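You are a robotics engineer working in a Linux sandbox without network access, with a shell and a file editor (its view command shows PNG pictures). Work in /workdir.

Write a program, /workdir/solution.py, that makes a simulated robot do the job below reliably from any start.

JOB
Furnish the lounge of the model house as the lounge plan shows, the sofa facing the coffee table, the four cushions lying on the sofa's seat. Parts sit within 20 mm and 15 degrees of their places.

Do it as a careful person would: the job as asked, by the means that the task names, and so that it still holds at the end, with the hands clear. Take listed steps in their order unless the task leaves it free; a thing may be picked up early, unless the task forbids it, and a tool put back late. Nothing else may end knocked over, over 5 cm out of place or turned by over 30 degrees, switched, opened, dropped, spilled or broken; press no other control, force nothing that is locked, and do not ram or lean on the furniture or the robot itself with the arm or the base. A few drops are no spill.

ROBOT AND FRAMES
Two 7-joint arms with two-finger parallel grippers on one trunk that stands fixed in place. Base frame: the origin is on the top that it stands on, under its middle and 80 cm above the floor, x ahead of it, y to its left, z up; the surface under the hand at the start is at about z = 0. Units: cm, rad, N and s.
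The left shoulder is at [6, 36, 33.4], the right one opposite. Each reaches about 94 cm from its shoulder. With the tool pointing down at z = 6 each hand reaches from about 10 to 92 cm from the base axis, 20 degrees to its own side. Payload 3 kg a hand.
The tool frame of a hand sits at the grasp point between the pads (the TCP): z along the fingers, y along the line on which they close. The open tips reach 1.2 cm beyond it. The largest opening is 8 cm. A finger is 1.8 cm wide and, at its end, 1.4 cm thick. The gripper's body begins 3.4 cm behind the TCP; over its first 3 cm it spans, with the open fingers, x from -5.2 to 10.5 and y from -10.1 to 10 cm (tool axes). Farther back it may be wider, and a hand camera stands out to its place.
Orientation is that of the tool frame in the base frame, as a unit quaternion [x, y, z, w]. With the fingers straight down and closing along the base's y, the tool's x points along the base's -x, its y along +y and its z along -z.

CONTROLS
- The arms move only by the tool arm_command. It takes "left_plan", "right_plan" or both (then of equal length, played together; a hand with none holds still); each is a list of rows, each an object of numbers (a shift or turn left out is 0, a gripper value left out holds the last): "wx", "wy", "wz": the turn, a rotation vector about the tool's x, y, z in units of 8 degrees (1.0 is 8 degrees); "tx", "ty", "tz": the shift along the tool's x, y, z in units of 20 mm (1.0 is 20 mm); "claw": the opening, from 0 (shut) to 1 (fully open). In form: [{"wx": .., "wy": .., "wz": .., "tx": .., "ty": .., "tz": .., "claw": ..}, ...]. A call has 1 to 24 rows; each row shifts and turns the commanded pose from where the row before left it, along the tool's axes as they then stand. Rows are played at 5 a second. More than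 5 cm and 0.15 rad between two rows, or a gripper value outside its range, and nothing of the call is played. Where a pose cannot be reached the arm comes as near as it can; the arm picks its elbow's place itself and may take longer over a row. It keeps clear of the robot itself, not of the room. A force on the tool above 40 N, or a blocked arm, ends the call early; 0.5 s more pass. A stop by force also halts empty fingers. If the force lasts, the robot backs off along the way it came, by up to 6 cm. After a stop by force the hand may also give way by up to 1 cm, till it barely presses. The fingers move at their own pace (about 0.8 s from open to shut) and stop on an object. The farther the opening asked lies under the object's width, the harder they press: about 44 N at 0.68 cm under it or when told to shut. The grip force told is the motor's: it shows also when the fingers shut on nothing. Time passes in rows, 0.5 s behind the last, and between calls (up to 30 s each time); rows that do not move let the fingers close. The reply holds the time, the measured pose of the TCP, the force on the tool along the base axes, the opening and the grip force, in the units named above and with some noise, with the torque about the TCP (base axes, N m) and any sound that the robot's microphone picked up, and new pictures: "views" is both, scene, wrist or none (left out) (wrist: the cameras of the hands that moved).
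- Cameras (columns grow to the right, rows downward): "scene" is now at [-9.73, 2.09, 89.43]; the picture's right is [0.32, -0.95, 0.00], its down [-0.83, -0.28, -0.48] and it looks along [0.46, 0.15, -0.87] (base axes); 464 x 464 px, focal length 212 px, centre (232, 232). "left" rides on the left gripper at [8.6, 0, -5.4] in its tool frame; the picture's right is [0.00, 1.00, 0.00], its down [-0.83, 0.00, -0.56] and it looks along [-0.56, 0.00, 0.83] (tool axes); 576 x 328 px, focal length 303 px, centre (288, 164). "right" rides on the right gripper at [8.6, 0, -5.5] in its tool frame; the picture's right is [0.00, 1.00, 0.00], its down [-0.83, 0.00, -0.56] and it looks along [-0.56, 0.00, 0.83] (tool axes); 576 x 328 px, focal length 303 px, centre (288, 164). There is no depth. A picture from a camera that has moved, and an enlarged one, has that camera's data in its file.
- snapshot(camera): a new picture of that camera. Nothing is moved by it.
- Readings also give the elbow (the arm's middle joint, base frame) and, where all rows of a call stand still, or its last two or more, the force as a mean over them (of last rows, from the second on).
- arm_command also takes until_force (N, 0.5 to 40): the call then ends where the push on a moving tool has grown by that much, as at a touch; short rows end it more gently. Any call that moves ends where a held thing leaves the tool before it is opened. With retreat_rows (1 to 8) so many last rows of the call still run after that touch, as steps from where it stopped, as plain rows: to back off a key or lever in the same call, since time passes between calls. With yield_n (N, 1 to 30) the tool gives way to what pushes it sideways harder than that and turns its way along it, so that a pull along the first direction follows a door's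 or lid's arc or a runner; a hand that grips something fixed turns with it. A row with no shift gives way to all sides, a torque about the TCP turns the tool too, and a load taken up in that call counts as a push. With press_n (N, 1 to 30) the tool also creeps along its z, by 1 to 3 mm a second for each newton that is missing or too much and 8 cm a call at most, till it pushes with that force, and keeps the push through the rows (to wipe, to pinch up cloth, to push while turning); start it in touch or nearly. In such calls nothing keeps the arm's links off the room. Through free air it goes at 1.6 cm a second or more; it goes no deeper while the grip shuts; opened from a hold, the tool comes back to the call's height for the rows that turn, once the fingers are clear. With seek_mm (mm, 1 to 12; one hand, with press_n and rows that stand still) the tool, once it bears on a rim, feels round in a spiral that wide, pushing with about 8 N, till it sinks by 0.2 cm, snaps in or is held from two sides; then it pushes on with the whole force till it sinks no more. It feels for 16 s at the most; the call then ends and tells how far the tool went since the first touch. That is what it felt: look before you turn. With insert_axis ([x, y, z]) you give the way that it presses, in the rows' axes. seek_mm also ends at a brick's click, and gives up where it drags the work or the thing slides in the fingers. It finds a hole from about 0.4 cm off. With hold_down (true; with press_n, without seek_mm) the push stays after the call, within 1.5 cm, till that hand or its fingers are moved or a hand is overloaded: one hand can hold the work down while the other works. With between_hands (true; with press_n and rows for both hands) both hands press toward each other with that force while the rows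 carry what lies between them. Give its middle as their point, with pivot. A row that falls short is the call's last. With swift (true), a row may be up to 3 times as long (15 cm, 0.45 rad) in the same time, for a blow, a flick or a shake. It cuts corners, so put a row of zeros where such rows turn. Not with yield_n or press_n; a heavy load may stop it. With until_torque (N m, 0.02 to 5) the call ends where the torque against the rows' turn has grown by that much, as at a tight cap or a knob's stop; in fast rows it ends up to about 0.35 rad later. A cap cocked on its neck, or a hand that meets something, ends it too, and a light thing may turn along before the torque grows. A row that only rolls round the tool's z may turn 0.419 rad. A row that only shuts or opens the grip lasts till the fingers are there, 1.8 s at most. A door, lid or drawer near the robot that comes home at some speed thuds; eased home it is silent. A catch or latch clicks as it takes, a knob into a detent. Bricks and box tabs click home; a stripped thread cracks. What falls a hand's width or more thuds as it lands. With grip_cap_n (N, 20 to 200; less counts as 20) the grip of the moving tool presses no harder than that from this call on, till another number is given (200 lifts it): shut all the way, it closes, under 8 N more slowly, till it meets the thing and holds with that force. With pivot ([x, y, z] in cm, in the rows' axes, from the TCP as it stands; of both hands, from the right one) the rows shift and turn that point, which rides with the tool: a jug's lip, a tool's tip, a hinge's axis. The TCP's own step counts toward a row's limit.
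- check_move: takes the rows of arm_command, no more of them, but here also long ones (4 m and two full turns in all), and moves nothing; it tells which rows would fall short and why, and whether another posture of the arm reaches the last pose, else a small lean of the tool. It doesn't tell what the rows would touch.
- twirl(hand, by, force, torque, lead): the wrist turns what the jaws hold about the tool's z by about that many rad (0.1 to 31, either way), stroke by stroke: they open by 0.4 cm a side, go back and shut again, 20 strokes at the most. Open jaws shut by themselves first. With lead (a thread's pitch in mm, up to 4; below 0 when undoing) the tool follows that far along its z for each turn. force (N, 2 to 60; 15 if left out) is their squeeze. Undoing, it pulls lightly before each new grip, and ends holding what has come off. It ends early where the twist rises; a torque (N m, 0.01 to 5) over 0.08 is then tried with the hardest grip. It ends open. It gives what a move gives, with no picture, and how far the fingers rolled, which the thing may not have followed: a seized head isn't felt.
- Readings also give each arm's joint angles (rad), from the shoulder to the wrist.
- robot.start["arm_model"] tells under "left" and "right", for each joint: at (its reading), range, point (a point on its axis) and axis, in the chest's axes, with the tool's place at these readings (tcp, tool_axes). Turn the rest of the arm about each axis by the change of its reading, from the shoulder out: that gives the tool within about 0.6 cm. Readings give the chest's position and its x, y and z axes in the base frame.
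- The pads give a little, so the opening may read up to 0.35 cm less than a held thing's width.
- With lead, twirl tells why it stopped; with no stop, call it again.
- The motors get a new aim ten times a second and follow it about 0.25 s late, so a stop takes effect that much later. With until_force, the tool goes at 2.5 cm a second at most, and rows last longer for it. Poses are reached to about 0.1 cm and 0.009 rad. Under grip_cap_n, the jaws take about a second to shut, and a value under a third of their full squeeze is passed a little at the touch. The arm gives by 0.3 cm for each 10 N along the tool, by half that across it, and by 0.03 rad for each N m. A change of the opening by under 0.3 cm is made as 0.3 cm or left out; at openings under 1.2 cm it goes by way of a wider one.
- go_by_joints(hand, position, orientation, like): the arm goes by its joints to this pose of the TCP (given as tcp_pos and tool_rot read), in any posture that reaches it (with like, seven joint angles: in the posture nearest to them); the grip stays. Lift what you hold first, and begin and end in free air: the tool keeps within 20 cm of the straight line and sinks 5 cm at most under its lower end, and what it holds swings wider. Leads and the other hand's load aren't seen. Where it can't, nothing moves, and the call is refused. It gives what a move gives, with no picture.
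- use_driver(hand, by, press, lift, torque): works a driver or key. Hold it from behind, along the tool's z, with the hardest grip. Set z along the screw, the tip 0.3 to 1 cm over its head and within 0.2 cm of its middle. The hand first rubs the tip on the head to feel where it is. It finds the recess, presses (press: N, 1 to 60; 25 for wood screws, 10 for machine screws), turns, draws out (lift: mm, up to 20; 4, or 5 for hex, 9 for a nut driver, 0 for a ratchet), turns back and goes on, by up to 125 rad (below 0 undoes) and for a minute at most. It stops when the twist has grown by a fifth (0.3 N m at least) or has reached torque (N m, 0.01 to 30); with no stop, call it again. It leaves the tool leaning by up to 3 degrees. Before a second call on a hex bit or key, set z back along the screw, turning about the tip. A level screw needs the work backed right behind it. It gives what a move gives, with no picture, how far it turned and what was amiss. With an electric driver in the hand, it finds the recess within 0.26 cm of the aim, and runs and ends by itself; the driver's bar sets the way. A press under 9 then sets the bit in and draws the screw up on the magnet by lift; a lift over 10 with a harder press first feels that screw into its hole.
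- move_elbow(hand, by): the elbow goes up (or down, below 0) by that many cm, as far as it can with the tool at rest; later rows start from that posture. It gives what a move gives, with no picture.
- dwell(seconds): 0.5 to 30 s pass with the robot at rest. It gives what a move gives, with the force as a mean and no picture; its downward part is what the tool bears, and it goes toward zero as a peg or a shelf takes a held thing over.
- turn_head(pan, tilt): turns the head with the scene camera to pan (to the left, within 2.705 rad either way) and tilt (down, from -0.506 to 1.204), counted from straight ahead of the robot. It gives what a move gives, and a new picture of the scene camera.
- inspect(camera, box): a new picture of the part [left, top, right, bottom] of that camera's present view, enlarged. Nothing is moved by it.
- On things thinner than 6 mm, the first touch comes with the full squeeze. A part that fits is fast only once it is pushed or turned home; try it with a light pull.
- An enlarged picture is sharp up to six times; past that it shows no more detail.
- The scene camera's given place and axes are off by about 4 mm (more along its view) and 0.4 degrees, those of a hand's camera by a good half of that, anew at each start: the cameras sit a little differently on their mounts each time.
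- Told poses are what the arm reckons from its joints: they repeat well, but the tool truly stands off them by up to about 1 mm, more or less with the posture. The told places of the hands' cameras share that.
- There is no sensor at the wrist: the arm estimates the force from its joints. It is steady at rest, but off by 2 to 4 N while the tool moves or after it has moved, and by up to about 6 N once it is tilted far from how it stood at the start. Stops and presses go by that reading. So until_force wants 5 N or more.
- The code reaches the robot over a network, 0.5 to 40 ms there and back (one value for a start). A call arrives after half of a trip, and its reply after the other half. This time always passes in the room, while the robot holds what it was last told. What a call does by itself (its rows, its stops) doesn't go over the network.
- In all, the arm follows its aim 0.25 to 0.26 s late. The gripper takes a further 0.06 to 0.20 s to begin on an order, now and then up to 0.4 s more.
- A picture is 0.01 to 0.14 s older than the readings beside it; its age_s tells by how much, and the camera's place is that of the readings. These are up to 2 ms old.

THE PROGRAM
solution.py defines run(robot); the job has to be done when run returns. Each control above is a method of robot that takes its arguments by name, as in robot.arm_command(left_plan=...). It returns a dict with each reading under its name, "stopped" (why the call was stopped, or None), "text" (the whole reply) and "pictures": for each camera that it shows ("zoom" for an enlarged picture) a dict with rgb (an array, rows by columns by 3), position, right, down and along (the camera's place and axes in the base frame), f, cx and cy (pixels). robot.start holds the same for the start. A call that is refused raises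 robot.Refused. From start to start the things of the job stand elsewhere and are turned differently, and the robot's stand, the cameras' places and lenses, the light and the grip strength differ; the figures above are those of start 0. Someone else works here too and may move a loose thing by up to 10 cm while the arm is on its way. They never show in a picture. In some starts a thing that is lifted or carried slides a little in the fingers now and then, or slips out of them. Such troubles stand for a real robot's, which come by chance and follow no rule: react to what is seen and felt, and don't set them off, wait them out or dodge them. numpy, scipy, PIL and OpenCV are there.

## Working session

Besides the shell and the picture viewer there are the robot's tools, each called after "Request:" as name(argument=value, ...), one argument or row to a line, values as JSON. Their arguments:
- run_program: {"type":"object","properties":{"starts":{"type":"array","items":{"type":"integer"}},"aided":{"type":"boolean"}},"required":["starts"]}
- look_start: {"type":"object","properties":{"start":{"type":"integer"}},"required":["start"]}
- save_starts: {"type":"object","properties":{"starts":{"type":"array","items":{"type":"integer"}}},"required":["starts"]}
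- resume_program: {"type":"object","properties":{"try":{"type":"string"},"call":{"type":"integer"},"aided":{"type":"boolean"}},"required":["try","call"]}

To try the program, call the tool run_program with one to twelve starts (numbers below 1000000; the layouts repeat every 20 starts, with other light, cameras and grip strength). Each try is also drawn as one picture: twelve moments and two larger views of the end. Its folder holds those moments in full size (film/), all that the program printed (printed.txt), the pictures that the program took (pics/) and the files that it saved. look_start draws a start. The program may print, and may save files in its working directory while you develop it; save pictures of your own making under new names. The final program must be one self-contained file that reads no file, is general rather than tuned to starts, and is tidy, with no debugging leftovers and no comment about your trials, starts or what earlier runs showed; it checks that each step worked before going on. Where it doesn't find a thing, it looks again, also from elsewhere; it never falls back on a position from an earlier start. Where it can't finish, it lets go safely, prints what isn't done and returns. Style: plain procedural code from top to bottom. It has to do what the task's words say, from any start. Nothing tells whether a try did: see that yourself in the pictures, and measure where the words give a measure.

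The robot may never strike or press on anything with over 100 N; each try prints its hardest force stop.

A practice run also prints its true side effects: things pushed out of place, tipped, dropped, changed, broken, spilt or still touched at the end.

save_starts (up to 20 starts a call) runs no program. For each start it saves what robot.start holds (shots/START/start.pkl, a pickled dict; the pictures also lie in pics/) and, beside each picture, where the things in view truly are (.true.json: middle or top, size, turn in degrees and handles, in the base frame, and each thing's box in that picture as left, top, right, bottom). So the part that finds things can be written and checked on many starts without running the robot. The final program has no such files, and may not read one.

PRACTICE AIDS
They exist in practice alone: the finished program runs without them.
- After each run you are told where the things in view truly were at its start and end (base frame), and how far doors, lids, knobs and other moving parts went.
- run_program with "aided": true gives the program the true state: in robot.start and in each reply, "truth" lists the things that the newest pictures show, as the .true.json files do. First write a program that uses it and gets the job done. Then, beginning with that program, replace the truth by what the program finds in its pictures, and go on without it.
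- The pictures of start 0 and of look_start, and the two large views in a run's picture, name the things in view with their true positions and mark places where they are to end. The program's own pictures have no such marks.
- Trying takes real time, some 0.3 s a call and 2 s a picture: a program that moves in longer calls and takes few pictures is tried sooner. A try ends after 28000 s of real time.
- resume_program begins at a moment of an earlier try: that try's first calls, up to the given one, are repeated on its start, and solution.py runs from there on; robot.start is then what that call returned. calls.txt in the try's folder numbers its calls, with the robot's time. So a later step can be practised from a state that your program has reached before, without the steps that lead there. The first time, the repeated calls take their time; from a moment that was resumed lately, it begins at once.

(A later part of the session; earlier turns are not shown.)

```bash
cd /workdir && cat src/g_work.py
```

```text
# ---------------------------------------------------------------- planning one move

def aim(part):
    """The pose to set a part down at: by its spot on the plan, following its base as far as the plan allows."""
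    spot, wanted = state.house @ pose(part.spot), state.house @ pose(part.spot + (0, part.nudge, 0))
    if part.base is not None:
        base = state.parts[part.base]
        turn = wrap(yaw_of(base.pose) - yaw_of(state.house), 360 / base.kind.symmetry)
        offset = part.spot + (0, part.nudge, 0) - (*base.spot[:2], 0)
        wanted = pose((*base.pose[:2, 3], 0), yaw_of(state.house) + turn) @ pose(offset)
    return pose((spot - wanted)[:3, 3] * (1 - 1.3 / max(1.3, distance(wanted, spot)))) @ wanted


def in_place(part, slack=0.0):
    """Whether a part stands well within the job's limits; a slack of up to 1 comes nearer to them."""
    if part.pose is None or not supported(part):
        return False
    turn = wrap(yaw_of(part.pose) - yaw_of(state.house), 360 / part.kind.symmetry)
    return (distance(part.pose, state.house @ pose(part.spot)) < 1.55 + 0.25 * slack
            and distance(part.pose, aim(part)) < 0.7 + 1.6 * slack ** 2 and lean_of(part.pose) < 10
            and abs(turn) < min(7.5 + 4.5 * slack, 40 * (1 + slack) / part.kind.radius))


def supported(part):
    """Whether what a part is to stand on or against is in its place."""
    return part.base is None or in_place(state.parts[part.base], 1)


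def leg_holds():
    """Tool poses in the console's frame that pinch one of its legs, slanting in under its top or over its feet."""
    turn, end, side, flip, slant = grid((0, 180), (-6.1, 6.1), [1.1], (90, 270), (42, 54, 126, 138)).T
    legs = pose(np.column_stack([end, side, np.where(slant < 90, 1.85, 0.3)]), roll=-slant)
    return pose(yaw=turn) @ legs @ pose((0, 0, 0.6), flip) @ DOWN


def grasps(part, source, askew):
    """Tool poses that can take a part lying at a pose, their costs and the width that they span.

    They are square to the part or askew: a small part from any side, a table from end to end.
    A fallen console is taken by a leg."""
    kind, lying, span = part.kind, fallen(source), part.kind.span if askew else part.kind.width
    foot = max(place(source, corners(kind.solids[0]))[:, 2].min(), lying * state.fixed[cells(source[:3, 3])])
    if askew and kind.radius < 2:
        source = pose((*place(source, fill(kind.solids, 9)).mean(0)[:2], foot))
    turns = ROUND if (askew or lying) and kind.radius < 2 else np.add(kind.turns, 90 * askew)
    turn, pitch, offset = grid(turns, range(-kind.pitch, kind.pitch + 1, 12), [0] if askew else kind.offsets).T
    poses = source @ pose((0, 0, kind.grip), turn) @ pose(np.outer(offset, (1, 0, 0)), pitch=pitch) @ DOWN
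    if lying and kind is CONSOLE:
        poses, offset, span = source @ leg_holds(), 0, LEG_SPAN
    tips = place(poses, corners((-0.9, 0.9, -2, 2, 1.2, 1.2)))[..., 2].min(1)
    poses = raised(poses, np.maximum(0, foot + 0.03 - tips))
    cost = (180 - lean_of(poses)) / 15 + abs(offset) / kind.radius * 3 + 5 * abs(poses[:, 2, 1])
    for failed in part.failed:
        alike = distance(poses, failed) < 0.8
        cost += alike * (4 * (angle_between(poses, failed) < 20) + 2 * (abs(poses[:, :3, 1] @ failed[:3, 1]) > 0.9))
    cost += 100 * ((abs(poses[:, 2, 1]) > 0.2) | (lean_of(poses) < 125))
    return poses, cost, span


def crowding(maps, poses, points):
    """A cost that grows as a body comes near the things on the map, and is 100 or more where it runs into them."""
    points = place(poses, points)
    index = cells(points)
    overlaps = np.array([np.maximum(heights[index] - points[..., 2], 0).max(-1) for heights in maps])
    return (10, 3, 1.2, 0.5) @ np.minimum(overlaps[:4], 1.5) + 0.12 * overlaps[4] + 100 * (overlaps[0] > 1.2)


def plan_moves(part, source, targets, extra=0.0, askew=False):
    """The ways to take a part from a pose to any of the targets, each with its cost."""
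    picks, costs, span = grasps(part, source, askew)
    without, whole = [[widened(heights, margin) for margin in (0, 0.2, 0.5, 0.9, 1.4)]
                      for heights in (height_map(part), height_map())]
    taking, releasing = [fill(finger_solids(span + gap), 0.4) for gap in (PICK_GAP, RELEASE_GAP)]
    costs = costs + crowding(without, picks, taking) + 2 * crowding(whole, picks, HAND_UNDERSIDE)
    kept = np.argsort(costs)[:120]
    picks, costs = picks[kept], costs[kept]
    drops = targets[:, None] @ np.linalg.inv(source) @ picks
    costs = costs + [crowding(without, each, releasing) + 2 * crowding(without, each, HAND_UNDERSIDE) for each in drops]
    occupied = (shortfall(without[0], targets, fill(part.kind.solids[:1], 0.5)) > 0.5) & ~fallen(targets)
    costs += (extra + 100 * occupied)[:, None]
    moves = []
    for hand in SIDE:
        total = costs + (180 - lean_of(drops)) / 15 + abs(twist(hand, picks)[0] - twist(hand, drops)[0]) / 250
        total += sum(np.maximum(strain(hand, poses), strain(hand, raised(poses, 6))) for poses in (picks, drops))
        total += 0.5 * (distance(tool(hand), parking(hand)) < 3)
        for index, best in enumerate(total.argmin(0)):
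            moves.append(SimpleNamespace(cost=total[best, index], hand=hand, span=span,
                                         grasp=picks[index], release=drops[best, index]))
    return moves


def handover_poses(part):
    """Upright poses at a few free, level spots that both arms reach, from where a part can be taken anew."""
    spots = place(state.house, grid(np.arange(-28, 8, 1.0), np.arange(-62, -4, 1.0), [0]))
    spots[:, 2] = state.fixed[cells(spots)]
    heights = height_map(part)
    on_floor, on_bench, in_the_open = [cv2.distanceTransform(np.uint8(free), cv2.DIST_L2, 5)[cells(spots)] * CELL
                                       for free in (abs(heights - FLOOR) < 0.1, heights < 0.1, heights < 6.5)]
    room = np.maximum(on_floor, on_bench) - part.kind.radius
    cost = sum(strain(hand, pose(spots + (0, 0, 8)) @ DOWN) for hand in SIDE) + 3 * ramp(room, 6, 0)
    cost += 1000 * (room < 0.5) + 2 * ramp(in_the_open, 13, 7) + np.linalg.norm(spots - part.last_seen, axis=1) / 40
    chosen = []
    for _ in range(3):
        chosen.append(spots[np.argmin(cost)])
        cost += 2 * (np.linalg.norm(spots - chosen[-1], axis=1) < 6)
    turns = np.arange(0, 360 if fallen(part.pose) else 360 / part.kind.symmetry, 45)
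    return np.vstack([pose(spot, turns) for spot in chosen])


def choose_move(part, limit, aside=False):
    """The cheapest move under a limit that the robot can make, or None.

    It goes straight to the part's place, a little farther off its neighbour if a finger needs that, or else to a spot
    where the other hand or another grasp can take the part. A part that has fallen over is first stood up at such
    a spot, from upside down by way of its side. A part that is hemmed in may be taken there askew."""
    kind, stops = part.kind, handover_poses(part)
    if aside or fallen(part.pose):
        goals, extra = stops @ kind.rests[int(lean_of(part.pose) > 120)].pose, 0.0
        stops = stops @ pose(rest_of(kind, part.pose).pose[:3, 3] - part.pose[:3, 3]) @ part.pose
    else:
        shift, turn = grid(np.unique([0, 0.2 * np.sign(part.nudge)]), np.arange(0, 360, 360 / kind.symmetry)).T
        goals, extra = aim(part) @ pose(np.outer(shift, (0, 1, 0)), turn), 25 * abs(shift)
    onward = np.array([3 + min(move.cost for move in plan_moves(part, stop, goals, extra)) for stop in stops])
    moves = plan_moves(part, part.pose, goals, extra) + plan_moves(part, part.pose, stops, onward)
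    if kind.span:
        risk = 5 if kind is CUSHION or fallen(part.pose) else 20
        moves += plan_moves(part, part.pose, stops, onward + risk, askew=True)
    for move in sorted(moves, key=lambda move: move.cost)[:30]:
        if move.cost < limit:
            make_way(move.hand)
            there = route(move.hand, tool(move.hand), hover(part, move.grasp))
            on = route(move.hand, move.grasp, move.release, part, np.linalg.inv(part.pose) @ move.grasp)
            if reachable(move.hand, [*thinned(there, 10), move.grasp, *thinned(on, 11), move.release]):
                return move
    return None


# ---------------------------------------------------------------- making one move

def hover(part, grasp):
    return raised(grasp, 5 + 0.7 * part.kind.radius)


def holding(hand, part):
    """Whether no loss was felt and the opening fits the part; a leg of the console is too thin to tell from nothing."""
    lost = "left the tool" in (state.readings["stopped"] or "")
    return not lost and min(part.kind.width, part.span) - 0.65 < opening(hand) < part.span + 0.55


def pick(part, hand, grasp):
    """Takes hold of a part after a last look at it. Returns the tool's pose in the part's frame, or None.

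    A part that this look misses has to be found again. If it is then still in the same place, it was only hidden."""
    hold = np.linalg.inv(part.pose) @ grasp
    if not glide(hand, hover(part, grasp)):
        part.failed.append(grasp)
        return None
    seen = glance(hand, part, part.pose)
    if seen is not None:
        note(part, seen)
    elif all(distance(part.pose, earlier) > 0.5 for earlier in part.missed):
        print(f"The {part.name} isn't seen where it was.")
        part.missed.append(part.pose)
        return None
    grasp = part.pose @ hold
    set_jaws(hand, part.span + PICK_GAP)
    if move_over(hand, grasp) and lower(hand, grasp) < part.kind.spare:
        hold = np.linalg.inv(part.pose) @ tool(hand)
        set_jaws(hand, 0, part.kind.force)
        if holding(hand, part):
            return hold
    print(f"The fingers didn't get hold of the {part.name}.")
    part.failed.append(grasp)
    withdraw(hand, part)
    return None


def withdraw(hand, part):
    """Opens the fingers a little and rises straight out of the way; from a leg it first backs out under the top."""
    if opening(hand) < part.span + PICK_GAP - 0.2:
        set_jaws(hand, max(opening(hand), part.span - 0.1) + RELEASE_GAP)
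    if part.span == LEG_SPAN:
        follow(hand, [tool(hand) @ pose((0, 0, -2.5))], 0.7)
    end = hover(part, tool(hand))
    rise(hand, 2.5, 0.7)
    follow(hand, [end], 2)
    sweep = fill(finger_solids(8) + finger_solids(5), 0.7)
    rise(hand, max(0, shortfall(widened(height_map(), 1), tool(hand), sweep) + 1))
    set_jaws(hand, 8)


def carry(part, hand, hold, target):
    """Carries a held part to above a target pose; True if it arrives in the fingers."""
    path = route(hand, tool(hand), target @ hold, part, hold)
    return rise(hand, 1.2, 0.5) and follow(hand, path, 2.0) and holding(hand, part)


def put_down(hand, part, hold):
    """Sets a part that can't be carried on down at the nearest free spot, or else where it is."""
    options = handover_poses(part) @ rest_of(part.kind, tool(hand) @ np.linalg.inv(hold)).pose
    carry(part, hand, hold, options[np.argmin(angle_between(options @ hold, tool(hand)))])
    if holding(hand, part):
        lower(hand, raised(tool(hand), hold[2, 3] - tool(hand)[2, 3] - 0.3))


def make_move(part, move):
    """One try at moving a part. Afterwards its pose is known again, or None if it has to be looked for."""
    hand, part.span = move.hand, move.span
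    target = move.release @ np.linalg.inv(move.grasp) @ part.pose
    hold = pick(part, hand, move.grasp)
    if hold is None:
        return
    release = raised(target @ hold, 0.12 if part.kind is CUSHION else -0.3)
    arrived = carry(part, hand, hold, target) and move_over(hand, release, 1.0) and lower(hand, release) < 1.3
    if not holding(hand, part):
        print(f"The {part.name} slipped out of the fingers.")
    elif not arrived:
        part.failed.append(move.grasp)
        put_down(hand, part, hold)
    resting = tool(hand) @ np.linalg.inv(hold)
    part.pose, part.last_seen = None, place(resting, [part.kind.key])[0]
    part.last_seen[2] = min(part.last_seen[2], 5)
    withdraw(hand, part)
    if distance(resting, target) < 1.5:
        seen = glance(hand, part, raised(resting, target[2, 3] - resting[2, 3]))
        if seen is not None:
            note(part, seen)


# ---------------------------------------------------------------- the job

def check_house():
    """Follows the house if it has been shifted, for it stands loose on the bench."""
    views = scan(place(state.house, [(-11, -24, FLOOR)])[0])
    if views:
        seeds = pose(grid(*[np.arange(-6, 6.1, 0.4)] * 2, [0])) @ state.house
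        found, score = refine(house_model(), seeds, views, 0.4, (0.3, 0.7, 0, 0, 0), (-11, -24, 0))
        if score > 0.6 and distance(found, state.house) > 0.5:
            fix_house(found)


def check_lounge():
    """Measures every part in the lounge anew."""
    views = scan(place(state.house, [(0, -10, 3)])[0], 1.4, 90)
    for part in state.parts.values():
        if part.pose is not None and distance(part.pose, state.house @ pose(part.spot)) < 5:
            fits = sightings(part, views, part.last_seen, 1.5)
            if fits:
                note(part, fits[0][0])
            if not in_place(part) or not fits:
                locate(part)


def set_aside(part):
    """Takes a part to a free spot; True if it has left where it was."""
    origin = part.pose if locate(part) else None
    for _ in range(3):
        move = None if part.pose is None else choose_move(part, 90, aside=True)
        if move is None:
            break
        make_move(part, move)
        if locate(part) and distance(part.pose, origin) > 3:
            return True
    return False


def riders(piece):
    """The smaller parts that stand on a piece."""
    return [other for other in state.parts.values() if other.pose is not None
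            and other.kind.radius < piece.kind.radius and other.pose[2, 3] > piece.pose[2, 3] + 1
            and inside(other.pose[None, :3, 3], piece.pose, piece.kind.solids, 0.6)[0]]


def make_room(part):
    """Sets aside the largest pieces that hem a part in or hide it, each after its riders, till the part can follow.

    The lamp is so tall that it can be in the hand's way from farther off."""
    near = [other for other in state.parts.values()
            if other is not part and other.kind is not SOFA and other.pose is not None
            and inside(part.last_seen[None], other.pose, other.kind.solids, 11 if other.kind is LAMP else 5)[0]]
    near.sort(key=lambda other: -np.ptp(fill(other.kind.solids, 9), axis=0).sum())
    for sequence in [(*riders(piece), piece, part) for piece in near[:2]]:
        if all(set_aside(each) for each in sequence):
            return


def furnish():
    """Moves the parts in the plan's order, then checks them all, and goes round again for what is amiss.

    A part that is hemmed in waits for a later round, when its neighbours may be gone; at last room is made for it."""
    for limit, slack in ((10, 0), (20, 0.3), (40, 0.5), (90, 0.6), (90, 0.8), (90, 1)):
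        for part in state.parts.values():
            for _ in range(4):
                if in_place(part, slack) or not supported(part) or not locate(part) or in_place(part, slack):
                    break
                move = choose_move(part, max(limit, 40) if state.fixed[cells(part.last_seen)] else limit)
                if move is None:
                    break
                make_move(part, move)
            if 0.5 <= slack < 1 and part.last_seen is not None and supported(part) and not in_place(part, 1):
                make_room(part)
        check_house()
        check_lounge()
        if all(in_place(part, slack) for part in state.parts.values()):
            return


def let_go():
    """Sets down whatever a hand still holds, opens it and lifts it clear."""
    for hand in SIDE:
        if opening(hand) < 7.5:
            if state.readings[hand + "_grasp_force"] > 5:
                lower(hand, raised(tool(hand), 1.3 - tool(hand)[2, 3]))
                set_jaws(hand, opening(hand) + RELEASE_GAP)
            rise(hand, 10, 1)


def get_ready():
    """Lifts both hands out of the way, opens them and checks their cameras."""
    for hand in SIDE:
        rise(hand, 47 - tool(hand)[2, 3])
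    for hand in SIDE:
        follow(hand, [parking(hand, 47)])
        set_jaws(hand, 8)
        calibrate(hand)


def run(robot):
    state.robot, state.readings, state.random = robot, robot.start, np.random.default_rng(0)
    state.cameras, state.clutter, state.parts = {}, np.zeros((0, 3)), {}
    for name, kind, spot, base, nudge in PLAN:
        state.parts[name] = SimpleNamespace(name=name, kind=kind, spot=np.array(spot), base=base, nudge=nudge,
                                            pose=None, last_seen=None, span=None, failed=[], missed=[], mistaken=[])
    try:
        get_ready()
        house = find_house()
        if house is None:
            print("Not done: the model house wasn't found, so nothing was moved.")
            return
        fix_house(house)
        survey(0)
        furnish()
        for hand in SIDE:
            park(hand)
    except robot.Refused as refusal:
        print("The robot refused a command:", refusal)
        let_go()
    left = [part.name for part in state.parts.values() if not in_place(part, 1)]
    print("Not done: " + ", ".join(left) if left else "The lounge is furnished as the plan shows.")
```

```bash
cd /workdir && cat src/f_look.py src/c_see.py
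```

```text
# ---------------------------------------------------------------- looking

def look(hand, target=None, zoom=1):
    """A view from a hand's camera, enlarged round a target point."""
    camera = state.cameras[hand]
    if zoom == 1:
        picture = state.robot.snapshot(camera=hand)["pictures"][hand]
    else:
        x, y, z = place(np.linalg.inv(tool(hand) @ camera.mount), [target])[0]
        half = camera.size / 2 / zoom
        middle = np.clip(camera.centre + camera.f * np.array([x, y]) / z, half, camera.size - half)
        box = [int(value) for value in (*(middle - half), *(middle + half))]
        picture = state.robot.inspect(camera=hand, box=box)["pictures"]["zoom"]
    fingers = [place(tool(hand), corners(np.add(box, (-0.1, 0.1) * 3))) for box in finger_solids(opening(hand))]
    return make_view(picture, camera, fingers)


def calibrate(hand):
    """Finds how the camera sits on its mount from where it shows the open fingers, and at first its colour cast."""
    picture = state.robot.snapshot(camera=hand)["pictures"][hand]
    told = pose(picture["position"])
    told[:3, :3] = np.transpose([picture["right"], picture["down"], picture["along"]])
    camera = state.cameras[hand] = SimpleNamespace(
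        mount=np.linalg.inv(tool(hand)) @ told, f=picture["f"], centre=np.array([picture["cx"], picture["cy"]]),
        size=np.array(picture["rgb"].shape[1::-1]), shift=np.zeros(3),
        gains=state.cameras[hand].gains if hand in state.cameras else white_balance(picture))
    shifts = pose(grid(*[np.arange(-1.2, 1.21, 0.15)] * 3))
    views = [make_view(picture, camera, [])]
    found, score = refine(finger_model(), shifts @ tool(hand), views, 0.1, (0.1, 0, 0.1, 0, 0))
    camera.sure = score > 0.6
    if camera.sure:
        camera.shift = (tool(hand) - found)[:3, 3] @ told[:3, :3]


def viewpoints(target, yaw, slant):
    """Ways to look down on a target, best first: a hand and four tool poses, one in the middle and three round it."""
    heights, body = widened(height_map(), 2), fill(HAND + finger_solids(8), 3)
    ring = pose(np.vstack([np.zeros(3), circle(6, 0, 3)[:, :3]]))
    options = []
    for hand in SIDE:
        mount = state.cameras[hand].mount
        for turn, pitch in grid(range(-180, 180, 30), (34, 24, 14, 4)):
            facing = pose(yaw=yaw + turn, pitch=pitch) @ DOWN
            along = (facing @ mount)[:3, 2]
            poses = ring @ pose(target + along * 33 / along[2] - (facing @ mount)[:3, 3]) @ facing
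            sight = np.linspace(target, (poses @ mount)[:, :3, 3], 30)[2:]
            cost = strain(hand, poses).max() + 100 * (shortfall(heights, poses, body).max() > -3)
            cost += (state.fixed[cells(sight)] + 1 > sight[..., 2]).any(0).sum()
            cost += abs(turn) / 40 + abs(pitch + slant - 29) / 10 + distance(tool(hand), poses[0]) / 50
            options.append((cost, hand, poses))
    return [option[1:] for option in sorted(options, key=lambda option: option[0]) if option[0] < 100]


def scan(target, zoom=1, yaw=0, slant=0):
    """Views of a target from four places, which also bring the clutter up to date."""
    for hand, poses in viewpoints(np.array(target, float), yaw, slant)[:12]:
        make_way(hand)
        if glide(hand, poses[0]) and reachable(hand, poses):
            set_jaws(hand, 8)
            if not state.cameras[hand].sure:
                calibrate(hand)
            views = [look(hand, target, zoom)]
            views += [look(hand, target, zoom) for each in poses[1:] if follow(hand, [each])]
            if len(views) == len(poses):
                map_clutter(views)
                return views
    return []


def find_house():
    """Looks down from high over the bench for the house's floor and front pillar."""
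    model = house_model()
    for hand, x, y in (("left", 34, 25), ("left", 40, 50), ("right", 40, -5)):
        follow(hand, [pose((x, y, 47), pitch=24) @ DOWN])
        calibrate(hand)
        views = [look(hand)]
        spots = grid(np.arange(28, 66, 0.8), np.arange(y - 25, y + 55, 0.8), [0], np.arange(-15, 16, 1.5))
        poses = pose(spots[:, :3], spots[:, 3])
        poses = poses[np.argsort(-match(model[:3], poses, views, 0.5))[:6000]]
        found, score = refine(model, poses, views, 0.5, (0.5, 1, 0, 0, 0))
        if score > 0.6:
            return found
        follow(hand, [parking(hand)])
    return None


def fix_house(found):
    state.house, state.fixed = found, np.zeros(MAP_SHAPE, np.float32)
    stamp(state.fixed, found, HOUSE_SOLIDS)
    state.wrist_limits = [widened(state.fixed, margin) + 5 for margin in (3.5, 5.5, 7, 8.5)]


def resting_spots(part, views, middle, radius, perched):
    """Points in view near a middle where a part may rest.

    They lie on the bench or the floor, for a small part on the other parts too, or perched on whatever is there."""
    spots = grid(*[np.arange(-radius, radius, 0.3)] * 2, [0]) + (*middle[:2], 0)
    heights = height_map(without=part, clutter=False)
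    if perched:
        heights = widened(np.maximum(heights, height_map(without=part) - part.kind.key[2]), 1.2)
    spots[:, 2] = (heights if perched or part.kind.radius < 2 else state.fixed)[cells(spots)]
    return spots[(sum(in_view(view, spots, 8) for view in views) >= 3) & (spots[:, 2] < 6.5)]


def sightings(part, views, middle, radius, perched=False):
    """Good fits for a part, best first, leaving out the cushions that are known to be others.

    A wide search takes weaker fits, which a close look then has to confirm. A fit as fallen over counts for less."""
    kind, wide = part.kind, radius > 5
    spots = resting_spots(part, views, middle, radius, perched) if views else []
    taken = [other.pose for other in state.parts.values()
             if other.kind is kind and other is not part and other.pose is not None]
    found = []
    for fit, score in search(kind, views, spots, 5 if kind is CUSHION else 1, 0.3 * perched) if len(spots) else []:
        if fallen(fit):
            score -= 1 if wide and kind is CUSHION else 0.12 if kind is CUSHION else 0.05
        if score > kind.least - 0.06 * wide + 0.08 * perched and all(distance(fit, other) > 1.4 for other in taken):
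            key = place(fit, [kind.key])[0]
            found.append((fit, score - 0.1 * sum(np.linalg.norm(key - spot) < 2 for spot in part.mistaken)))
    return sorted(found, key=lambda each: -each[1])


def blueness(fit, views):
    points = place(fit, fill([(-0.5, 0.5, -0.5, 0.5, 0.6, 0.6)], 0.25))
    return np.median(np.concatenate([view.tint[tuple(np.int32(project(view, points[in_view(view, points, 1)])).T[::-1])]
                                     for view in views]))


def survey(yaw):
    """Looks over the bench beside the house and over the lounge for all the parts whose place isn't known."""
    missing = [part for part in state.parts.values() if part.pose is None]
    askers = {id(part.kind): part for part in missing}
    found, overviews = {key: [] for key in askers}, []
    for target in place(state.house, [(12, -53, 0), (1, -49, 0), (-10, -49, 0), (-21, -49, 0), (-8, -10, FLOOR)]):
        views = scan(target, yaw=yaw)
        for key, part in askers.items():
            found[key] += [(score, fit, part.kind is CUSHION and blueness(fit, views))
                           for fit, score in sightings(part, views, target, 28)]
        overviews += views[:1]
        for view in views:
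            view.layers.clear()
    if len(missing) == len(PLAN) and overviews:
        fix_house(refine(house_model(), state.house[None], overviews, 0.3, (0.2, 0.3, 0, 0, 0))[0])
    for key, fits in found.items():
        wanted, chosen = [part for part in missing if id(part.kind) == key], []
        for score, fit, tint in sorted(fits, key=lambda each: -each[0]):
            if len(chosen) < len(wanted) and all(distance(fit, other) > 1.4 for other, _ in chosen):
                chosen.append((fit, tint))
        for fit, tint in sorted(chosen, key=lambda each: -abs(each[1] - BLUE_TINT)):
            wanted.sort(key=lambda part: ("blue" in part.name) != (tint > BLUE_TINT))
            note(wanted.pop(0), fit)


def look_near(part, middle, radius, yaw):
    """Looks for a part near a point, enlarged if that is a small area; True if it is there."""
    part.pose = None
    zoom = 1 if radius > 5 else float(np.clip(9 / part.kind.radius, 1, 2))
    views = scan(middle, zoom, yaw, 20 * (part.kind is LAMP))
    fits = sightings(part, views, middle, radius) or sightings(part, views, middle, min(radius, 8), perched=True)
    if fits:
        note(part, fits[0][0])
    return bool(fits)


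def locate(part):
    """Brings a part's pose up to date from close by; looks wider and from other sides if it isn't where it was."""
    origin = part.last_seen
    if origin is not None and look_near(part, origin, 4.5, 0):
        return True
    for nearby, yaw in ((True, 0), (True, 90), (False, 0), (False, -90)):
        if not nearby:
            survey(yaw)
        elif origin is not None:
            look_near(part, origin, 16, yaw)
        if part.pose is not None:
            if look_near(part, part.last_seen, 4.5, yaw + 30):
                return True
            part.mistaken.append(part.last_seen)
    part.last_seen = origin
    return False


def glance(hand, part, expected):
    """One close picture of a part that should be at a pose; its pose as seen, or None.

    One picture doesn't tell how a small round part is turned, so that is left as expected."""
    kind = part.kind
    views = [look(hand, place(expected, [kind.key])[0], 1 if kind.radius > 2 or kind is LAMP else 2)]
    seeds = pose(grid(*[np.arange(-0.6, 0.61, 0.15)] * 2, [0])) @ expected
    spin = 6 / kind.radius if kind.radius > 1.2 else 0
    found, score = refine(rest_of(kind, expected).model, seeds, views, 0.12, (0.1, spin, 0, 0, 0), kind.key)
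    return found if score > kind.least - 0.03 else None


# ---------------------------------------------------------------- matching models to pictures

def blur(image, sigma):
    return cv2.GaussianBlur(image, (0, 0), sigma)


def project(view, points):
    image = points @ view.matrix[:, :3].T + view.matrix[:, 3]
    return image[..., :2] / np.maximum(image[..., 2:], 0.5)


def white_balance(picture):
    """The gains that take a camera's colour cast out: the bluest surfaces in a wide view of the workshop are grey."""
    pixels = blur(picture["rgb"].astype(np.float32), 2).reshape(-1, 3)
    pixels = pixels[(pixels.max(1) < 230) & (pixels.min(1) > 40)]
    shares = pixels / pixels.mean(1, keepdims=True)
    cool = shares[:, 2] - shares[:, 0]
    return np.clip(1 / np.median(shares[cool > np.percentile(cool, 80)], 0), 0.8, 1.25)


def make_view(picture, camera, hidden):
    """A picture with its projection and its colour classes; hidden lists bodies to mask."""
    axes = np.array([picture["right"], picture["down"], picture["along"]], float)
    eye = np.array(picture["position"], float) + camera.shift @ axes
    lens = np.array([[picture["f"], 0, picture["cx"] - 0.5], [0, picture["f"], picture["cy"] - 0.5], [0, 0, 1]])
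    view = SimpleNamespace(eye=eye, axes=axes, f=picture["f"], matrix=lens @ np.column_stack([axes, -axes @ eye]),
                           log=np.log(blur(np.float32(picture["rgb"] * camera.gains), 0.7) + 20), layers={})
    view.free = np.ones(view.log.shape[:2], np.float32)
    for body in hidden:
        cv2.fillConvexPoly(view.free, cv2.convexHull(np.int32(project(view, body))), 0)
    red, green, blue = cv2.split(blur(view.log, 0.6))
    view.tint, greenness = blue - red, green - (red + blue) / 2
    light = np.exp(np.maximum(red, blue)) - 20
    relative = light / np.percentile(light, 75)
    view.colours = {
        "grey": ramp(view.tint, -0.2, -0.08) * ramp(abs(greenness), 0.11, 0.06) * ramp(light, 245, 225),
        "wood": ramp(view.tint, -0.3, -0.6) * ramp(greenness, -0.1, -0.03) * ramp(red - green, 0.12, 0.22),
        "leaf": ramp(green - red + 0.35 * (green - blue), 0.05, 0.17) * ramp(view.tint, -0.1, -0.25),
        "dark": ramp(relative, 0.55, 0.3),
        "pale": ramp(relative, 0.55, 0.75) * ramp(view.tint, -0.33, -0.2),
        "white": ramp(blue - blur(blue, 5), 0, 0.3) * ramp(view.tint - blur(view.tint, 12), -0.05, 0.15)}
    return view


def layer(view, colour, sigma):
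    """One colour class, or for None the edges' direction as a doubled angle, blurred by about sigma pixels."""
    sigma = 0.7 * 2 ** round(np.log2(max(1, sigma / 0.7)))
    if (colour, sigma) not in view.layers:
        if colour:
            found = blur(view.colours[colour], sigma) * view.free
        else:
            channels = cv2.transform(view.log, np.array([[0.58, 0.58, 0.58], [-1.5, 0, 1.5], [-2, 4, -2]]))
            dx, dy = [cv2.Sobel(channels, -1, order, 1 - order, scale=1 / 8) for order in (1, 0)]
            xx, yy, xy = [np.einsum("ijk,ijk->ij", a, b) for a, b in ((dx, dx), (dy, dy), (dx, dy))]
            gain = view.free / (0.7 * blur(xx + yy, sigma) + 0.5 * blur(xx + yy, 3 * sigma) + 4e-4 / sigma)
            found = cv2.merge([blur(xx - yy, sigma) * gain, blur(2 * xy, sigma) * gain])
        view.layers[colour, sigma] = found
    return view.layers[colour, sigma]


def match(model, poses, views, tolerance):
    """How well the views show all of a model's features at each pose, up to about 1; tolerance is the blur in cm."""
    if len(poses) > 6000:
        return np.concatenate([match(model, some, views, tolerance) for some in np.array_split(poses, 4)])
    score = np.zeros(len(poses))
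    matrices = [(view.matrix @ poses).astype(np.float32).reshape(-1, 4) for view in views]
    for colour, weight, samples in model:
        total, seen, shade = 0.0, 0.0, colour and colour.removeprefix("not ")
        points = np.float32(np.vstack([samples[:, :3].T, np.ones(len(samples))]))
        for view, matrix in zip(views, matrices):
            u, v, depth = (matrix @ points).reshape(len(poses), 3, -1).transpose(1, 0, 2)
            depth = np.maximum(depth, 0.5)
            u, v = u / depth, v / depth
            found = cv2.remap(layer(view, shade, tolerance * view.f / np.median(depth[:, 0])), u, v, cv2.INTER_LINEAR)
            if not colour:
                tangents = matrix[:, :3] @ np.float32(samples[:, 3:].T)
                du, dv, dw = tangents.reshape(len(poses), 3, -1).transpose(1, 0, 2)
                du, dv = du - u * dw, dv - v * dw
                found = ((dv * dv - du * du) * found[..., 0] - 2 * du * dv * found[..., 1]) / (du * du + dv * dv + 1e-6)
            total, seen = total + found.sum(1), seen + cv2.remap(view.free, u, v, cv2.INTER_NEAREST).sum(1)
        unseen = np.maximum(0, 0.4 * len(views) * len(samples) - seen)
        support = ((total if shade == colour else seen - total) + 0.3 * unseen) / (seen + unseen)
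        score += weight * np.log(0.15 + np.maximum(support, 0.1 * support))
    return np.exp(score / sum(weight for _, weight, _ in model)) - 0.15


def refine(model, poses, views, tolerance, spread, pivot=(0, 0, 0)):
    """The best (pose, score) of a narrowing random search round the poses; spread is (xy, yaw, z, pitch, roll)."""
    spread, pivot = np.array(spread)[[0, 0, 2, 1, 3, 4]], np.array(pivot, float)
    for stage in range(10):
        scale = 0.7 ** stage
        best = poses[np.argsort(-match(model, poses, views, tolerance * scale))[:max(3, 24 >> stage)]]
        noise = state.random.normal(size=(400, 6)) * spread * scale * (state.random.random((400, 6)) < 0.7)
        noise[:len(best)] = 0
        poses = best[np.arange(400) % len(best)] @ pose(pivot, 0, *noise[:, 4:].T)
        poses = pose(poses[:, :3, 3] + noise[:, :3], noise[:, 3]) @ pose(-poses[:, :3, 3]) @ poses @ pose(-pivot)
    best = poses[np.argmax(match(model, poses, views, 0.03))]
    return best, match(model, best[None], views, 0.05)[0]


def rest_of(kind, lying_at):
    return min(kind.rests, key=lambda way: abs(lean_of(way.pose) - lean_of(lying_at)))


def search(kind, views, spots, count, height_doubt):
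    """The best fits (pose, score) of a kind of part that stands or lies at any of the spots, best first."""
    fits = []
    for way in kind.rests:
        colour, _, samples = way.model[0]
        pivot = samples[:, :3].mean(0)
        key = place(way.pose, [pivot])[0]
        keyed = spots[match([(colour, 1, key[None] * (0, 0, 1))], pose(spots), views, 0.3) > 0.25 * (colour != "wood")]
        if not len(keyed):
            continue
        rough, poses = [(shade, weight, points[::2]) for shade, weight, points in way.model], []
        size = max(abs(place(way.pose, corners(box))[:, :2] - key[:2]).max() for box in kind.solids)
        for turn in np.arange(0, 360 if fallen(way.pose) else 360 / kind.symmetry, min(24, np.degrees(0.35 / size))):
            seeds = np.tile(pose(yaw=turn) @ pose(-key * (1, 1, 0)) @ way.pose, (len(keyed), 1, 1))
            seeds[:, :3, 3] += keyed
            poses.append(seeds[np.argsort(-match(rough, seeds, views[:3], 0.18))[:200]])
        poses = np.vstack(poses)
        poses = poses[np.argsort(-match(way.model, poses, views, 0.15))]
        spread = (0.15, 15 / size, *np.add(way.doubt, (height_doubt, 0, 0)))
        for _ in range(count + 3):
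            if len(poses):
                alike = distance(poses, poses[0]) < 1.5
                fits.append(refine(way.model, poses[alike][:60], views, 0.15, spread, pivot))
                poses = poses[~alike]
    return sorted(fits, key=lambda fit: -fit[1])


def detail_of(view):
    """The fine changes of brightness and colour in a view."""
    channels = cv2.transform(view.log, np.array([[0.58, 0.58, 0.58], [-1.5, 0, 1.5], [-0.9, 1.8, -0.9]]))
    return channels - blur(channels, 2.0)


def stereo(views):
    """Points on the edges and patterns of the first view, from a sweep of level planes through all the views."""
    details = [detail_of(view) for view in views]
    size = details[0].shape[1::-1]

    def dot(a, b):
        return cv2.blur(cv2.transform(cv2.multiply(a, b), np.ones((1, 3))), (5, 5))

    def plane(view, z):
        return view.matrix @ [[1, 0, 0], [0, 1, 0], [0, 0, z], [0, 0, 1]]

    energy = dot(details[0], details[0])
    rows, columns = np.nonzero((energy > 6e-4) & ((details[0] ** 2).sum(2) > 0.5 * energy)
                               & (cv2.erode(views[0].free, np.ones((11, 11))) > 0))
    step = 90 / views[0].f
    levels = np.arange(-0.6, 11, step)
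    score = np.zeros((len(levels), len(rows)), np.float32)
    for view, detail in zip(views[1:], details[1:]):
        detail = detail * cv2.erode(view.free, np.ones((7, 7)))[..., None]
        for index, z in enumerate(levels):
            other = cv2.warpPerspective(detail, plane(views[0], z) @ np.linalg.inv(plane(view, z)), size)
            score[index] += (2 * dot(details[0], other) / (energy + dot(other, other) + 2e-4))[rows, columns]
    score /= len(views) - 1
    best = np.clip(score.argmax(0), 1, len(levels) - 2)
    below, peak, above = [score[best + offset, np.arange(len(rows))] for offset in (-1, 0, 1)]
    rival = np.where(abs(np.arange(len(levels))[:, None] - best) > 6, score, -1).max(0)
    sure = (peak > 0.7) & (peak > rival + 0.15)
    z = levels[best] + step * np.clip((above - below) / np.maximum(4 * peak - 2 * (above + below), 1e-3), -1, 1)
    rays = np.column_stack([columns, rows, np.ones(len(rows))]) @ np.linalg.inv(views[0].matrix[:, :3]).T
    points = (views[0].eye + rays * ((z - views[0].eye[2]) / rays[:, 2])[:, None])[sure]
    return points[cKDTree(points).query(points, 8)[0][:, -1] < 110 / views[0].f]
```

```bash
cd /workdir && cat src/d_map.py src/e_move.py; cat dev/build.sh dev/short.sh
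```

```text
# ---------------------------------------------------------------- the height map

CELL, MAP_ORIGIN, MAP_SHAPE = 0.2, np.array([-10, -90]), (550, 1050)


def cells(points):
    index = np.int32((points[..., :2] - MAP_ORIGIN) / CELL)
    return np.clip(index[..., 0], 0, MAP_SHAPE[0] - 1), np.clip(index[..., 1], 0, MAP_SHAPE[1] - 1)


def stamp(heights, body, solids):
    for box in solids:
        points = place(body, corners(box))
        outline = cv2.convexHull(np.int32(((points[:, :2] - MAP_ORIGIN) / CELL - 0.5) * 16)[:, ::-1].copy())
        np.maximum(heights, cv2.fillConvexPoly(np.zeros_like(heights), outline, points[:, 2].max(), 8, 4), out=heights)


def height_map(without=None, clutter=True):
    """How high things stand: the house, the parts but one, and what else was seen on the bench."""
    heights = state.fixed.copy()
    for part in state.parts.values():
        if part.pose is not None and part is not without:
            stamp(heights, part.pose, part.kind.solids)
    if clutter:
        np.maximum.at(heights, cells(state.clutter), state.clutter[:, 2])
    return heights


def widened(heights, margin):
    reach = np.arange(-int(margin / CELL + 0.01), int(margin / CELL + 0.01) + 1) * CELL
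    return cv2.dilate(heights, np.uint8(np.hypot(reach[:, None], reach) <= margin + 0.03))


def shortfall(heights, poses, points):
    """How far a body would have to rise from each pose to be clear of the map."""
    points = place(poses, points)
    return (heights[cells(points)] - points[..., 2]).max(-1)


def inside(points, body, solids, margin):
    local = place(np.linalg.inv(body), points)
    return np.any([((local > np.array(box[::2]) - margin) & (local < np.array(box[1::2]) + margin)).all(1)
                   for box in solids], 0)


def in_view(view, points, border=20):
    u, v = np.int32(project(view, points)).T
    rows, columns = view.free.shape
    framed = (u > border) & (u < columns - border) & (v > border) & (v < rows - border)
    return framed & (view.free[np.clip(v, 0, rows - 1), np.clip(u, 0, columns - 1)] > 0)


def map_clutter(views):
    """Replaces what the views cover of the bench by what they show."""
    points = stereo(views)
    points = points[(points[:, 2] > 0.25) & ~inside(points, state.house, [(-20, 20, -36, 36, 0, 45)], 0.5)]
    covered = np.all([in_view(view, state.clutter) for view in views], 0)
    state.clutter = np.vstack([state.clutter[~covered], points])
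    for part in state.parts.values():
        if part.pose is not None:
            note(part, part.pose)


def note(part, found):
    """Records where a part is, and takes it out of the clutter."""
    part.pose, part.last_seen = found, place(found, [part.kind.key])[0]
    state.clutter = state.clutter[~inside(state.clutter, found, part.kind.solids, 0.45)]


# ---------------------------------------------------------------- moving the arms

def tool(hand):
    result = pose(state.readings[hand + "_tcp_pos"])
    result[:3, :3] = Rotation.from_quat(state.readings[hand + "_tool_rot"]).as_matrix()
    return result


def opening(hand):
    return state.readings[hand + "_gripper_width"]


def twist(hand, poses):
    """The tool's yaw counted from the middle of the last joint's range, and the yaw at that middle."""
    offset = poses[..., :3, 3] - SHOULDER * (1, SIDE[hand], 1)
    middle = np.degrees(np.arctan2(offset[..., 1], offset[..., 0])) - 45 * SIDE[hand]
    return wrap(yaw_of(poses) - middle), middle


def room_to_robot(poses):
    """How far a hand stays from the head's mast, the arms' feet and the shoulder of a parked arm."""
    x, y, z = np.moveaxis(place(poses, HAND_POINTS), -1, 0)
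    foot = np.hypot(x - 6.5, abs(y) - 35.4) - np.interp(z, (12, 18), (9.6, 6.2))
    shoulder = np.sqrt((x - 9) ** 2 + (abs(y) - 28) ** 2 + (z - SHOULDER[2]) ** 2) - 5.9
    return np.minimum(np.minimum(foot, shoulder), x).min(-1)


def strain(hand, poses):
    """A cost that grows toward the limits of an arm's reach and room, and is 100 or more beyond them.

    The wrist's casing stands out on the arm's inner side, and comes forward as the arm swings its elbow in.
    A wrist with no bend left in it may spin round into its stops."""
    axis, shoulder = poses[..., :3, 2], SHOULDER * (1, SIDE[hand], 1)
    flange = poses[..., :3, 3] - 20.7 * axis
    back = shoulder - flange - ((shoulder - flange) * axis).sum(-1, keepdims=True) * axis
    back /= np.linalg.norm(back, axis=-1, keepdims=True)
    inner = SIDE[hand] * np.cross(back, axis)
    wrist = np.array([flange + along * back + across * inner for along, across in ((8.8, 0), (8.8, 10), (-3.2, 12.9))])
    cramped = sum(weight * (limit[cells(wrist)] > wrist[..., 2]).any(0)
                  for weight, limit in zip((100, 4, 2, 1), state.wrist_limits))
    reach = np.linalg.norm(wrist[0] - shoulder, axis=-1)
    forearm = np.arccos(np.clip((reach ** 2 + FOREARM ** 2 - UPPER_ARM ** 2) / (2 * reach * FOREARM), -1, 1))
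    bend = np.degrees(np.arccos(((wrist[0] - shoulder) * axis).sum(-1) / reach) - forearm) - 12
    turned, room = abs(twist(hand, poses)[0]), room_to_robot(poses)
    beyond = (reach < 24) | (reach > 69.5) | (turned > 148) | (lean_of(poses) < 125) | (room < -1)
    return (2 * ramp(reach, 31, 24) + 2 * ramp(reach, 63, 69.5) + 3 * ramp(bend, 2, -10) + ramp(turned, 110, 148)
            + 4 * ramp(room, 2, -1) + cramped + 100 * beyond)


def rows_along(start, poses, step, turn):
    """The rows that lead through the poses, none longer than step or turn, each with the pose that it ends at."""
    rows = []
    for target in poses:
        count = int(np.ceil(max(distance(start, target) / step, angle_between(start, target) / turn, 1e-6)))
        spin = Rotation.from_matrix(start[:3, :3].T @ target[:3, :3]).as_rotvec() / count
        shift = start[:3, :3].T @ (target - start)[:3, 3] / count
        for index in range(count):
            values = [*Rotation.from_rotvec(-spin * index).apply(shift) / 2, *np.degrees(spin) / 8]
            end = pose(shift * (index + 1))
            end[:3, :3] = Rotation.from_rotvec(spin * (index + 1)).as_matrix()
            rows.append((dict(zip(("tx", "ty", "tz", "wx", "wy", "wz"), map(float, values))), start @ end))
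        start = target
    return rows


def follow(hand, poses, step=4.0, **options):
    """Moves the tool through the poses; True if it arrived without a stop."""
    rows = rows_along(tool(hand), poses, step, 1.9 * step + 0.4)
    for first in range(0, len(rows), 24):
        plan, ends = zip(*rows[first:first + 24])
        state.readings = state.robot.arm_command(**{hand + "_plan": list(plan)}, **options)
        if state.readings["stopped"] or distance(tool(hand), ends[-1]) > 1 or angle_between(tool(hand), ends[-1]) > 4:
            return False
    return True


def rise(hand, height, step=4.0):
    return follow(hand, [raised(tool(hand), height)], step)


def move_over(hand, target, step=4.0):
    """Takes the tool to straight above a pose, at the height that it has."""
    return follow(hand, [raised(target, tool(hand)[2, 3] - target[2, 3])], step)


def set_jaws(hand, width, force=20):
    if abs(width - opening(hand)) > 0.1:
        state.readings = state.robot.arm_command(**{hand + "_plan": [{"claw": min(1.0, width / 8)}]}, grip_cap_n=force)


def thinned(path, count):
    return list(path[np.linspace(0, len(path) - 1, min(count, len(path))).round().astype(int)])


def reachable(hand, poses):
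    """Asks the robot whether the tool can go through the poses from where it is."""
    plan = [row for row, _ in rows_along(tool(hand), poses, 150, 120)]
    return "short" not in state.robot.check_move(**{hand + "_plan": plan[:24]})["text"]


def route(hand, start, end, part=None, hold=None):
    """Poses from above start to above end that clear everything, round or over it, as low as may be."""
    body = fill(HAND + finger_solids(8 if part is None else part.kind.width), 2.6)
    if part is not None:
        body = np.vstack([body, place(np.linalg.inv(hold), fill(part.kind.solids, 2.0))])
    heights = widened(height_map(without=part), 1.8 if part is None else 1.2)
    yaws = [sum(twist(hand, each)) for each in (start, end)]
    first, last = [Rotation.from_matrix((pose(yaw=-yaw) @ each)[:3, :3]) for yaw, each in zip(yaws, (start, end))]
    count = int(np.clip(max(distance(start, end) / 1.6, abs(yaws[1] - yaws[0]) / 5), 4, 60))
    share = np.linspace(0, 1, count)[:, None]
    bends = grid(*[np.array([0, -0.35, 0.35, -0.8, 0.8]) * max(distance(start, end), 15)] * 2, [0])
    best_cost, best = np.inf, None
    for turned in (share, np.clip(1.6 * share, 0, 1), np.clip(1.6 * share - 0.6, 0, 1)):
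        path = pose(yaw=yaws[0] + turned[:, 0] * (yaws[1] - yaws[0]))
        path[:, :3, :3] @= (first * Rotation.from_rotvec(turned * (first.inv() * last).as_rotvec())).as_matrix()
        for bend in bends:
            path[:, :3, 3] = (1 - share) * start[:3, 3] + share * end[:3, 3] + 2 * share * (1 - share) * bend
            cost = 0.1 * distance(path[1:], path[:-1]).sum()
            if cost < best_cost:
                z = maximum_filter1d(path[:, 2, 3] + np.maximum(shortfall(heights, path, body) + 1.5, 0), 3)
                lift = np.minimum(np.maximum.accumulate(z), np.maximum.accumulate(z[::-1])[::-1]) - path[:, 2, 3]
                strains = strain(hand, raised(path, lift))
                cost += lift.mean() + 0.3 * lift.max() + strains.max() + 2 * strains.mean()
                if cost < best_cost:
                    best_cost, best = cost, raised(path, lift)
    return np.array([*best[:-1:2], best[-1], raised(end, max(0, shortfall(heights, end, body) + 1.5))])


def glide(hand, target):
    """Takes an empty hand to a pose, or to the free air above it, if the robot says that it can."""
    path = route(hand, tool(hand), target)
    return reachable(hand, thinned(path, 16)) and follow(hand, path)


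def make_way(hand):
    """Parks the other hand, and this one too if its elbow has swung far to one side."""
    for each in SIDE:
        shoulder = SHOULDER * (1, SIDE[each], 1)
        sideways = np.cross((0, 0, 1), tool(each)[:3, 3] - shoulder)
        swung = abs((state.readings[each + "_elbow"] - shoulder) @ sideways) > 12 * np.linalg.norm(sideways)
        if swung or (each != hand and distance(tool(each), parking(each)) > 3):
            park(each)


def parking(hand, height=60):
    """A pose out of the way, by default so high that the wrist can swing round without meeting the chimney."""
    return pose((32, 62 * SIDE[hand], height), 30 * SIDE[hand]) @ DOWN


def park(hand):
    """Takes a hand out of the way and, once it is high above everything, sets its elbow upright.

    An arm that is folded up against the robot first steps aside to where it has more room, or goes up in the middle."""
    target, steps = parking(hand), pose(circle(8, 0, 12)[:, :3]) @ tool(hand)
    costs = strain(hand, steps) + np.maximum(shortfall(widened(state.fixed, 3), steps, HAND_POINTS), 0)
    for detour in (*steps[np.argsort(costs)[:4]], pose((38, 0, 50), yaw_of(tool(hand))) @ DOWN):
        if glide(hand, target):
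            break
        glide(hand, detour)
    if tool(hand)[2, 3] > 48:
        try:
            state.readings = state.robot.go_by_joints(
                hand=hand, position=target[:3, 3].tolist(), like=PARKED_JOINTS,
                orientation=Rotation.from_matrix(target[:3, :3]).as_quat().tolist())
        except state.robot.Refused:
            print(f"The {hand} arm can't be set upright from here, and stays as it is.")


def lower(hand, target):
    """Feels down to a pose, slowly at the last; returns how far above it the tool stopped."""
    if tool(hand)[2, 3] < target[2, 3] + 1.3 or follow(hand, [raised(target, 1.0)], 0.24, until_force=7):
        follow(hand, [target], 0.09, until_force=6)
    return tool(hand)[2, 3] - target[2, 3]
#!/bin/bash
cd /workdir; cat src/*.py > solution.py
[ -n "$1" ] && cat dev/debug.py >> solution.py
python3 -m py_compile solution.py && wc -l solution.py
#!/bin/bash
# only what went wrong in a run
grep -a "STOP\|FAILED\|REJECTED\|NONE\|SOUND\|FELL\|BYJOINTS\|CHECK\|MOVED.*False\|carry False\|END" $1/log.txt | grep -v "as much as was asked" | sed 's/ the commanded pose.*//; s/arm_command stopped in //' | cut -c1-${W:-150} | head -${N:-25}
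```

```bash
cd /workdir && for s in 195 199 193; do echo == $s; N=40 dev/short.sh runs/047_start$s; cat runs/047_start$s/printed.txt | head -30; done
```

```text
== 195
[ 96] MOVED lamp False t=355 clock 197
[106]  plan lamp direct/via [148.2, 157.2] NONE
[142] MOVED sofa False t=447 clock 280
[225]  plan back grey cushion direct/via [10.2, 12.2, 16.9] NONE
[261]    BYJOINTS left [31.79, 62.08, 59.83] [-2.311, 1.04, 2.45, 1.805, -0.7, 2.128, 0.539]
[329] MOVED coffee table False t=719 clock 587
[442] HOUSE CHECK 0.91 [45.01, 25.97, 0.0] -0.12 was [45.02, 26.02, 0.0] 0.27
[475]  plan lamp direct/via [146.7, 183.4] NONE
[523] HOUSE CHECK 0.91 [45.0, 25.98, 0.0] -0.1 was [45.02, 26.02, 0.0] 0.27
[543]  plan lamp direct/via [260.5, 263.6] NONE
[553] HOUSE CHECK 0.87 [45.02, 25.96, 0.0] -0.13 was [45.02, 26.02, 0.0] 0.27
[573]  plan lamp direct/via [150.1, 200.9] NONE
[583] HOUSE CHECK 0.87 [44.98, 25.98, 0.0] -0.08 was [45.02, 26.02, 0.0] 0.27
[603]  plan lamp direct/via [154.1, 194.7] NONE
[613] HOUSE CHECK 0.87 [44.99, 25.96, 0.0] -0.07 was [45.02, 26.02, 0.0] 0.27
[633]  plan lamp direct/via [149.6, 194.6] NONE
[643] HOUSE CHECK 0.87 [45.01, 25.97, 0.0] -0.14 was [45.02, 26.02, 0.0] 0.27
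[659] END t=1217 cpu=285 rss=378
The lamp slipped out of the fingers.
The sofa slipped out of the fingers.
The coffee table slipped out of the fingers.
Not done: lamp
== 199
[ 93] MOVED lamp False t=354 clock 195
[152] MOVED sofa False t=448 clock 281
[218] MOVED back blue cushion False t=554 clock 388
[249]   pick FAILED w 8.0
[249] MOVED back blue cushion False t=595 clock 440
[296]  plan back grey cushion direct/via [12.5, 11.0, 16.0] NONE
[318]   pick FAILED w 8.0
[318] MOVED front grey cushion False t=690 clock 547
[341]   pick FAILED w 8.0
[341] MOVED front grey cushion False t=718 clock 580
[352]  plan front grey cushion direct/via [10.4, 13.2, 15.1] NONE
[415] MOVED coffee table False t=829 clock 702
[538] HOUSE CHECK 0.92 [44.77, 61.07, 0.0] 0.26 was [44.9, 61.01, 0.0] -0.0
[582] MOVED back grey cushion False t=1040 clock 938
[665] HOUSE CHECK 0.92 [44.78, 61.06, 0.0] 0.27 was [44.9, 61.01, 0.0] -0.0
[681] END t=1177 cpu=204 rss=297
The lamp slipped out of the fingers.
The sofa slipped out of the fingers.
The fingers didn't get hold of the back blue cushion.
The fingers didn't get hold of the front grey cushion.
The fingers didn't get hold of the front grey cushion.
The coffee table slipped out of the fingers.
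The lounge is furnished as the plan shows.
== 193
[ 12]    BYJOINTS left [32.03, 61.93, 60.03] [0.632, -0.902, -0.691, 1.824, -0.585, 2.012, 0.401]
[ 93] MOVED lamp False t=360 clock 201
[164] MOVED sofa False t=471 clock 319
[377] MOVED coffee table False t=784 clock 670
[642]    BYJOINTS left [32.17, 62.17, 59.85] [1.513, 0.623, -2.627, 1.862, 0.304, 1.826, -0.593]
[652] HOUSE CHECK 0.93 [44.89, 25.99, 0.0] 0.12 was [44.94, 26.14, 0.0] 0.13
[852] HOUSE CHECK 0.92 [44.91, 26.1, 0.0] 0.0 was [44.94, 26.14, 0.0] 0.13
[1058] MOVED lamp False t=1750 clock 1594
[1277] MOVED back grey cushion False t=2014 clock 1854
[1476] HOUSE CHECK 0.92 [44.96, 26.07, 0.0] -0.11 was [44.94, 26.14, 0.0] 0.13
[1751] MOVED lamp False t=2706 clock 2488
[1967] MOVED back grey cushion False t=3017 clock 2752
[2030]    BYJOINTS right [32.17, -61.85, 60.13] [-2.433, 0.939, 2.445, 1.81, -0.627, 2.054, 0.45]
[2165] HOUSE CHECK 0.92 [44.93, 26.08, 0.0] -0.06 was [44.94, 26.14, 0.0] 0.13
[2433] MOVED lamp False t=3654 clock 3360
[2649]   pick FAILED w 8.0
[2687] MOVED back grey cushion False t=4027 clock 3743
[2871] HOUSE CHECK 0.91 [44.9, 26.01, 0.0] 0.08 was [44.94, 26.14, 0.0] 0.13
[3126] HOUSE CHECK 0.91 [44.9, 26.01, 0.0] 0.08 was [44.94, 26.14, 0.0] 0.13
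[3142] END t=4665 cpu=1185 rss=1035
The lamp slipped out of the fingers.
The sofa slipped out of the fingers.
The coffee table slipped out of the fingers.
The fingers didn't get hold of the back grey cushion.
Not done: coffee table
```

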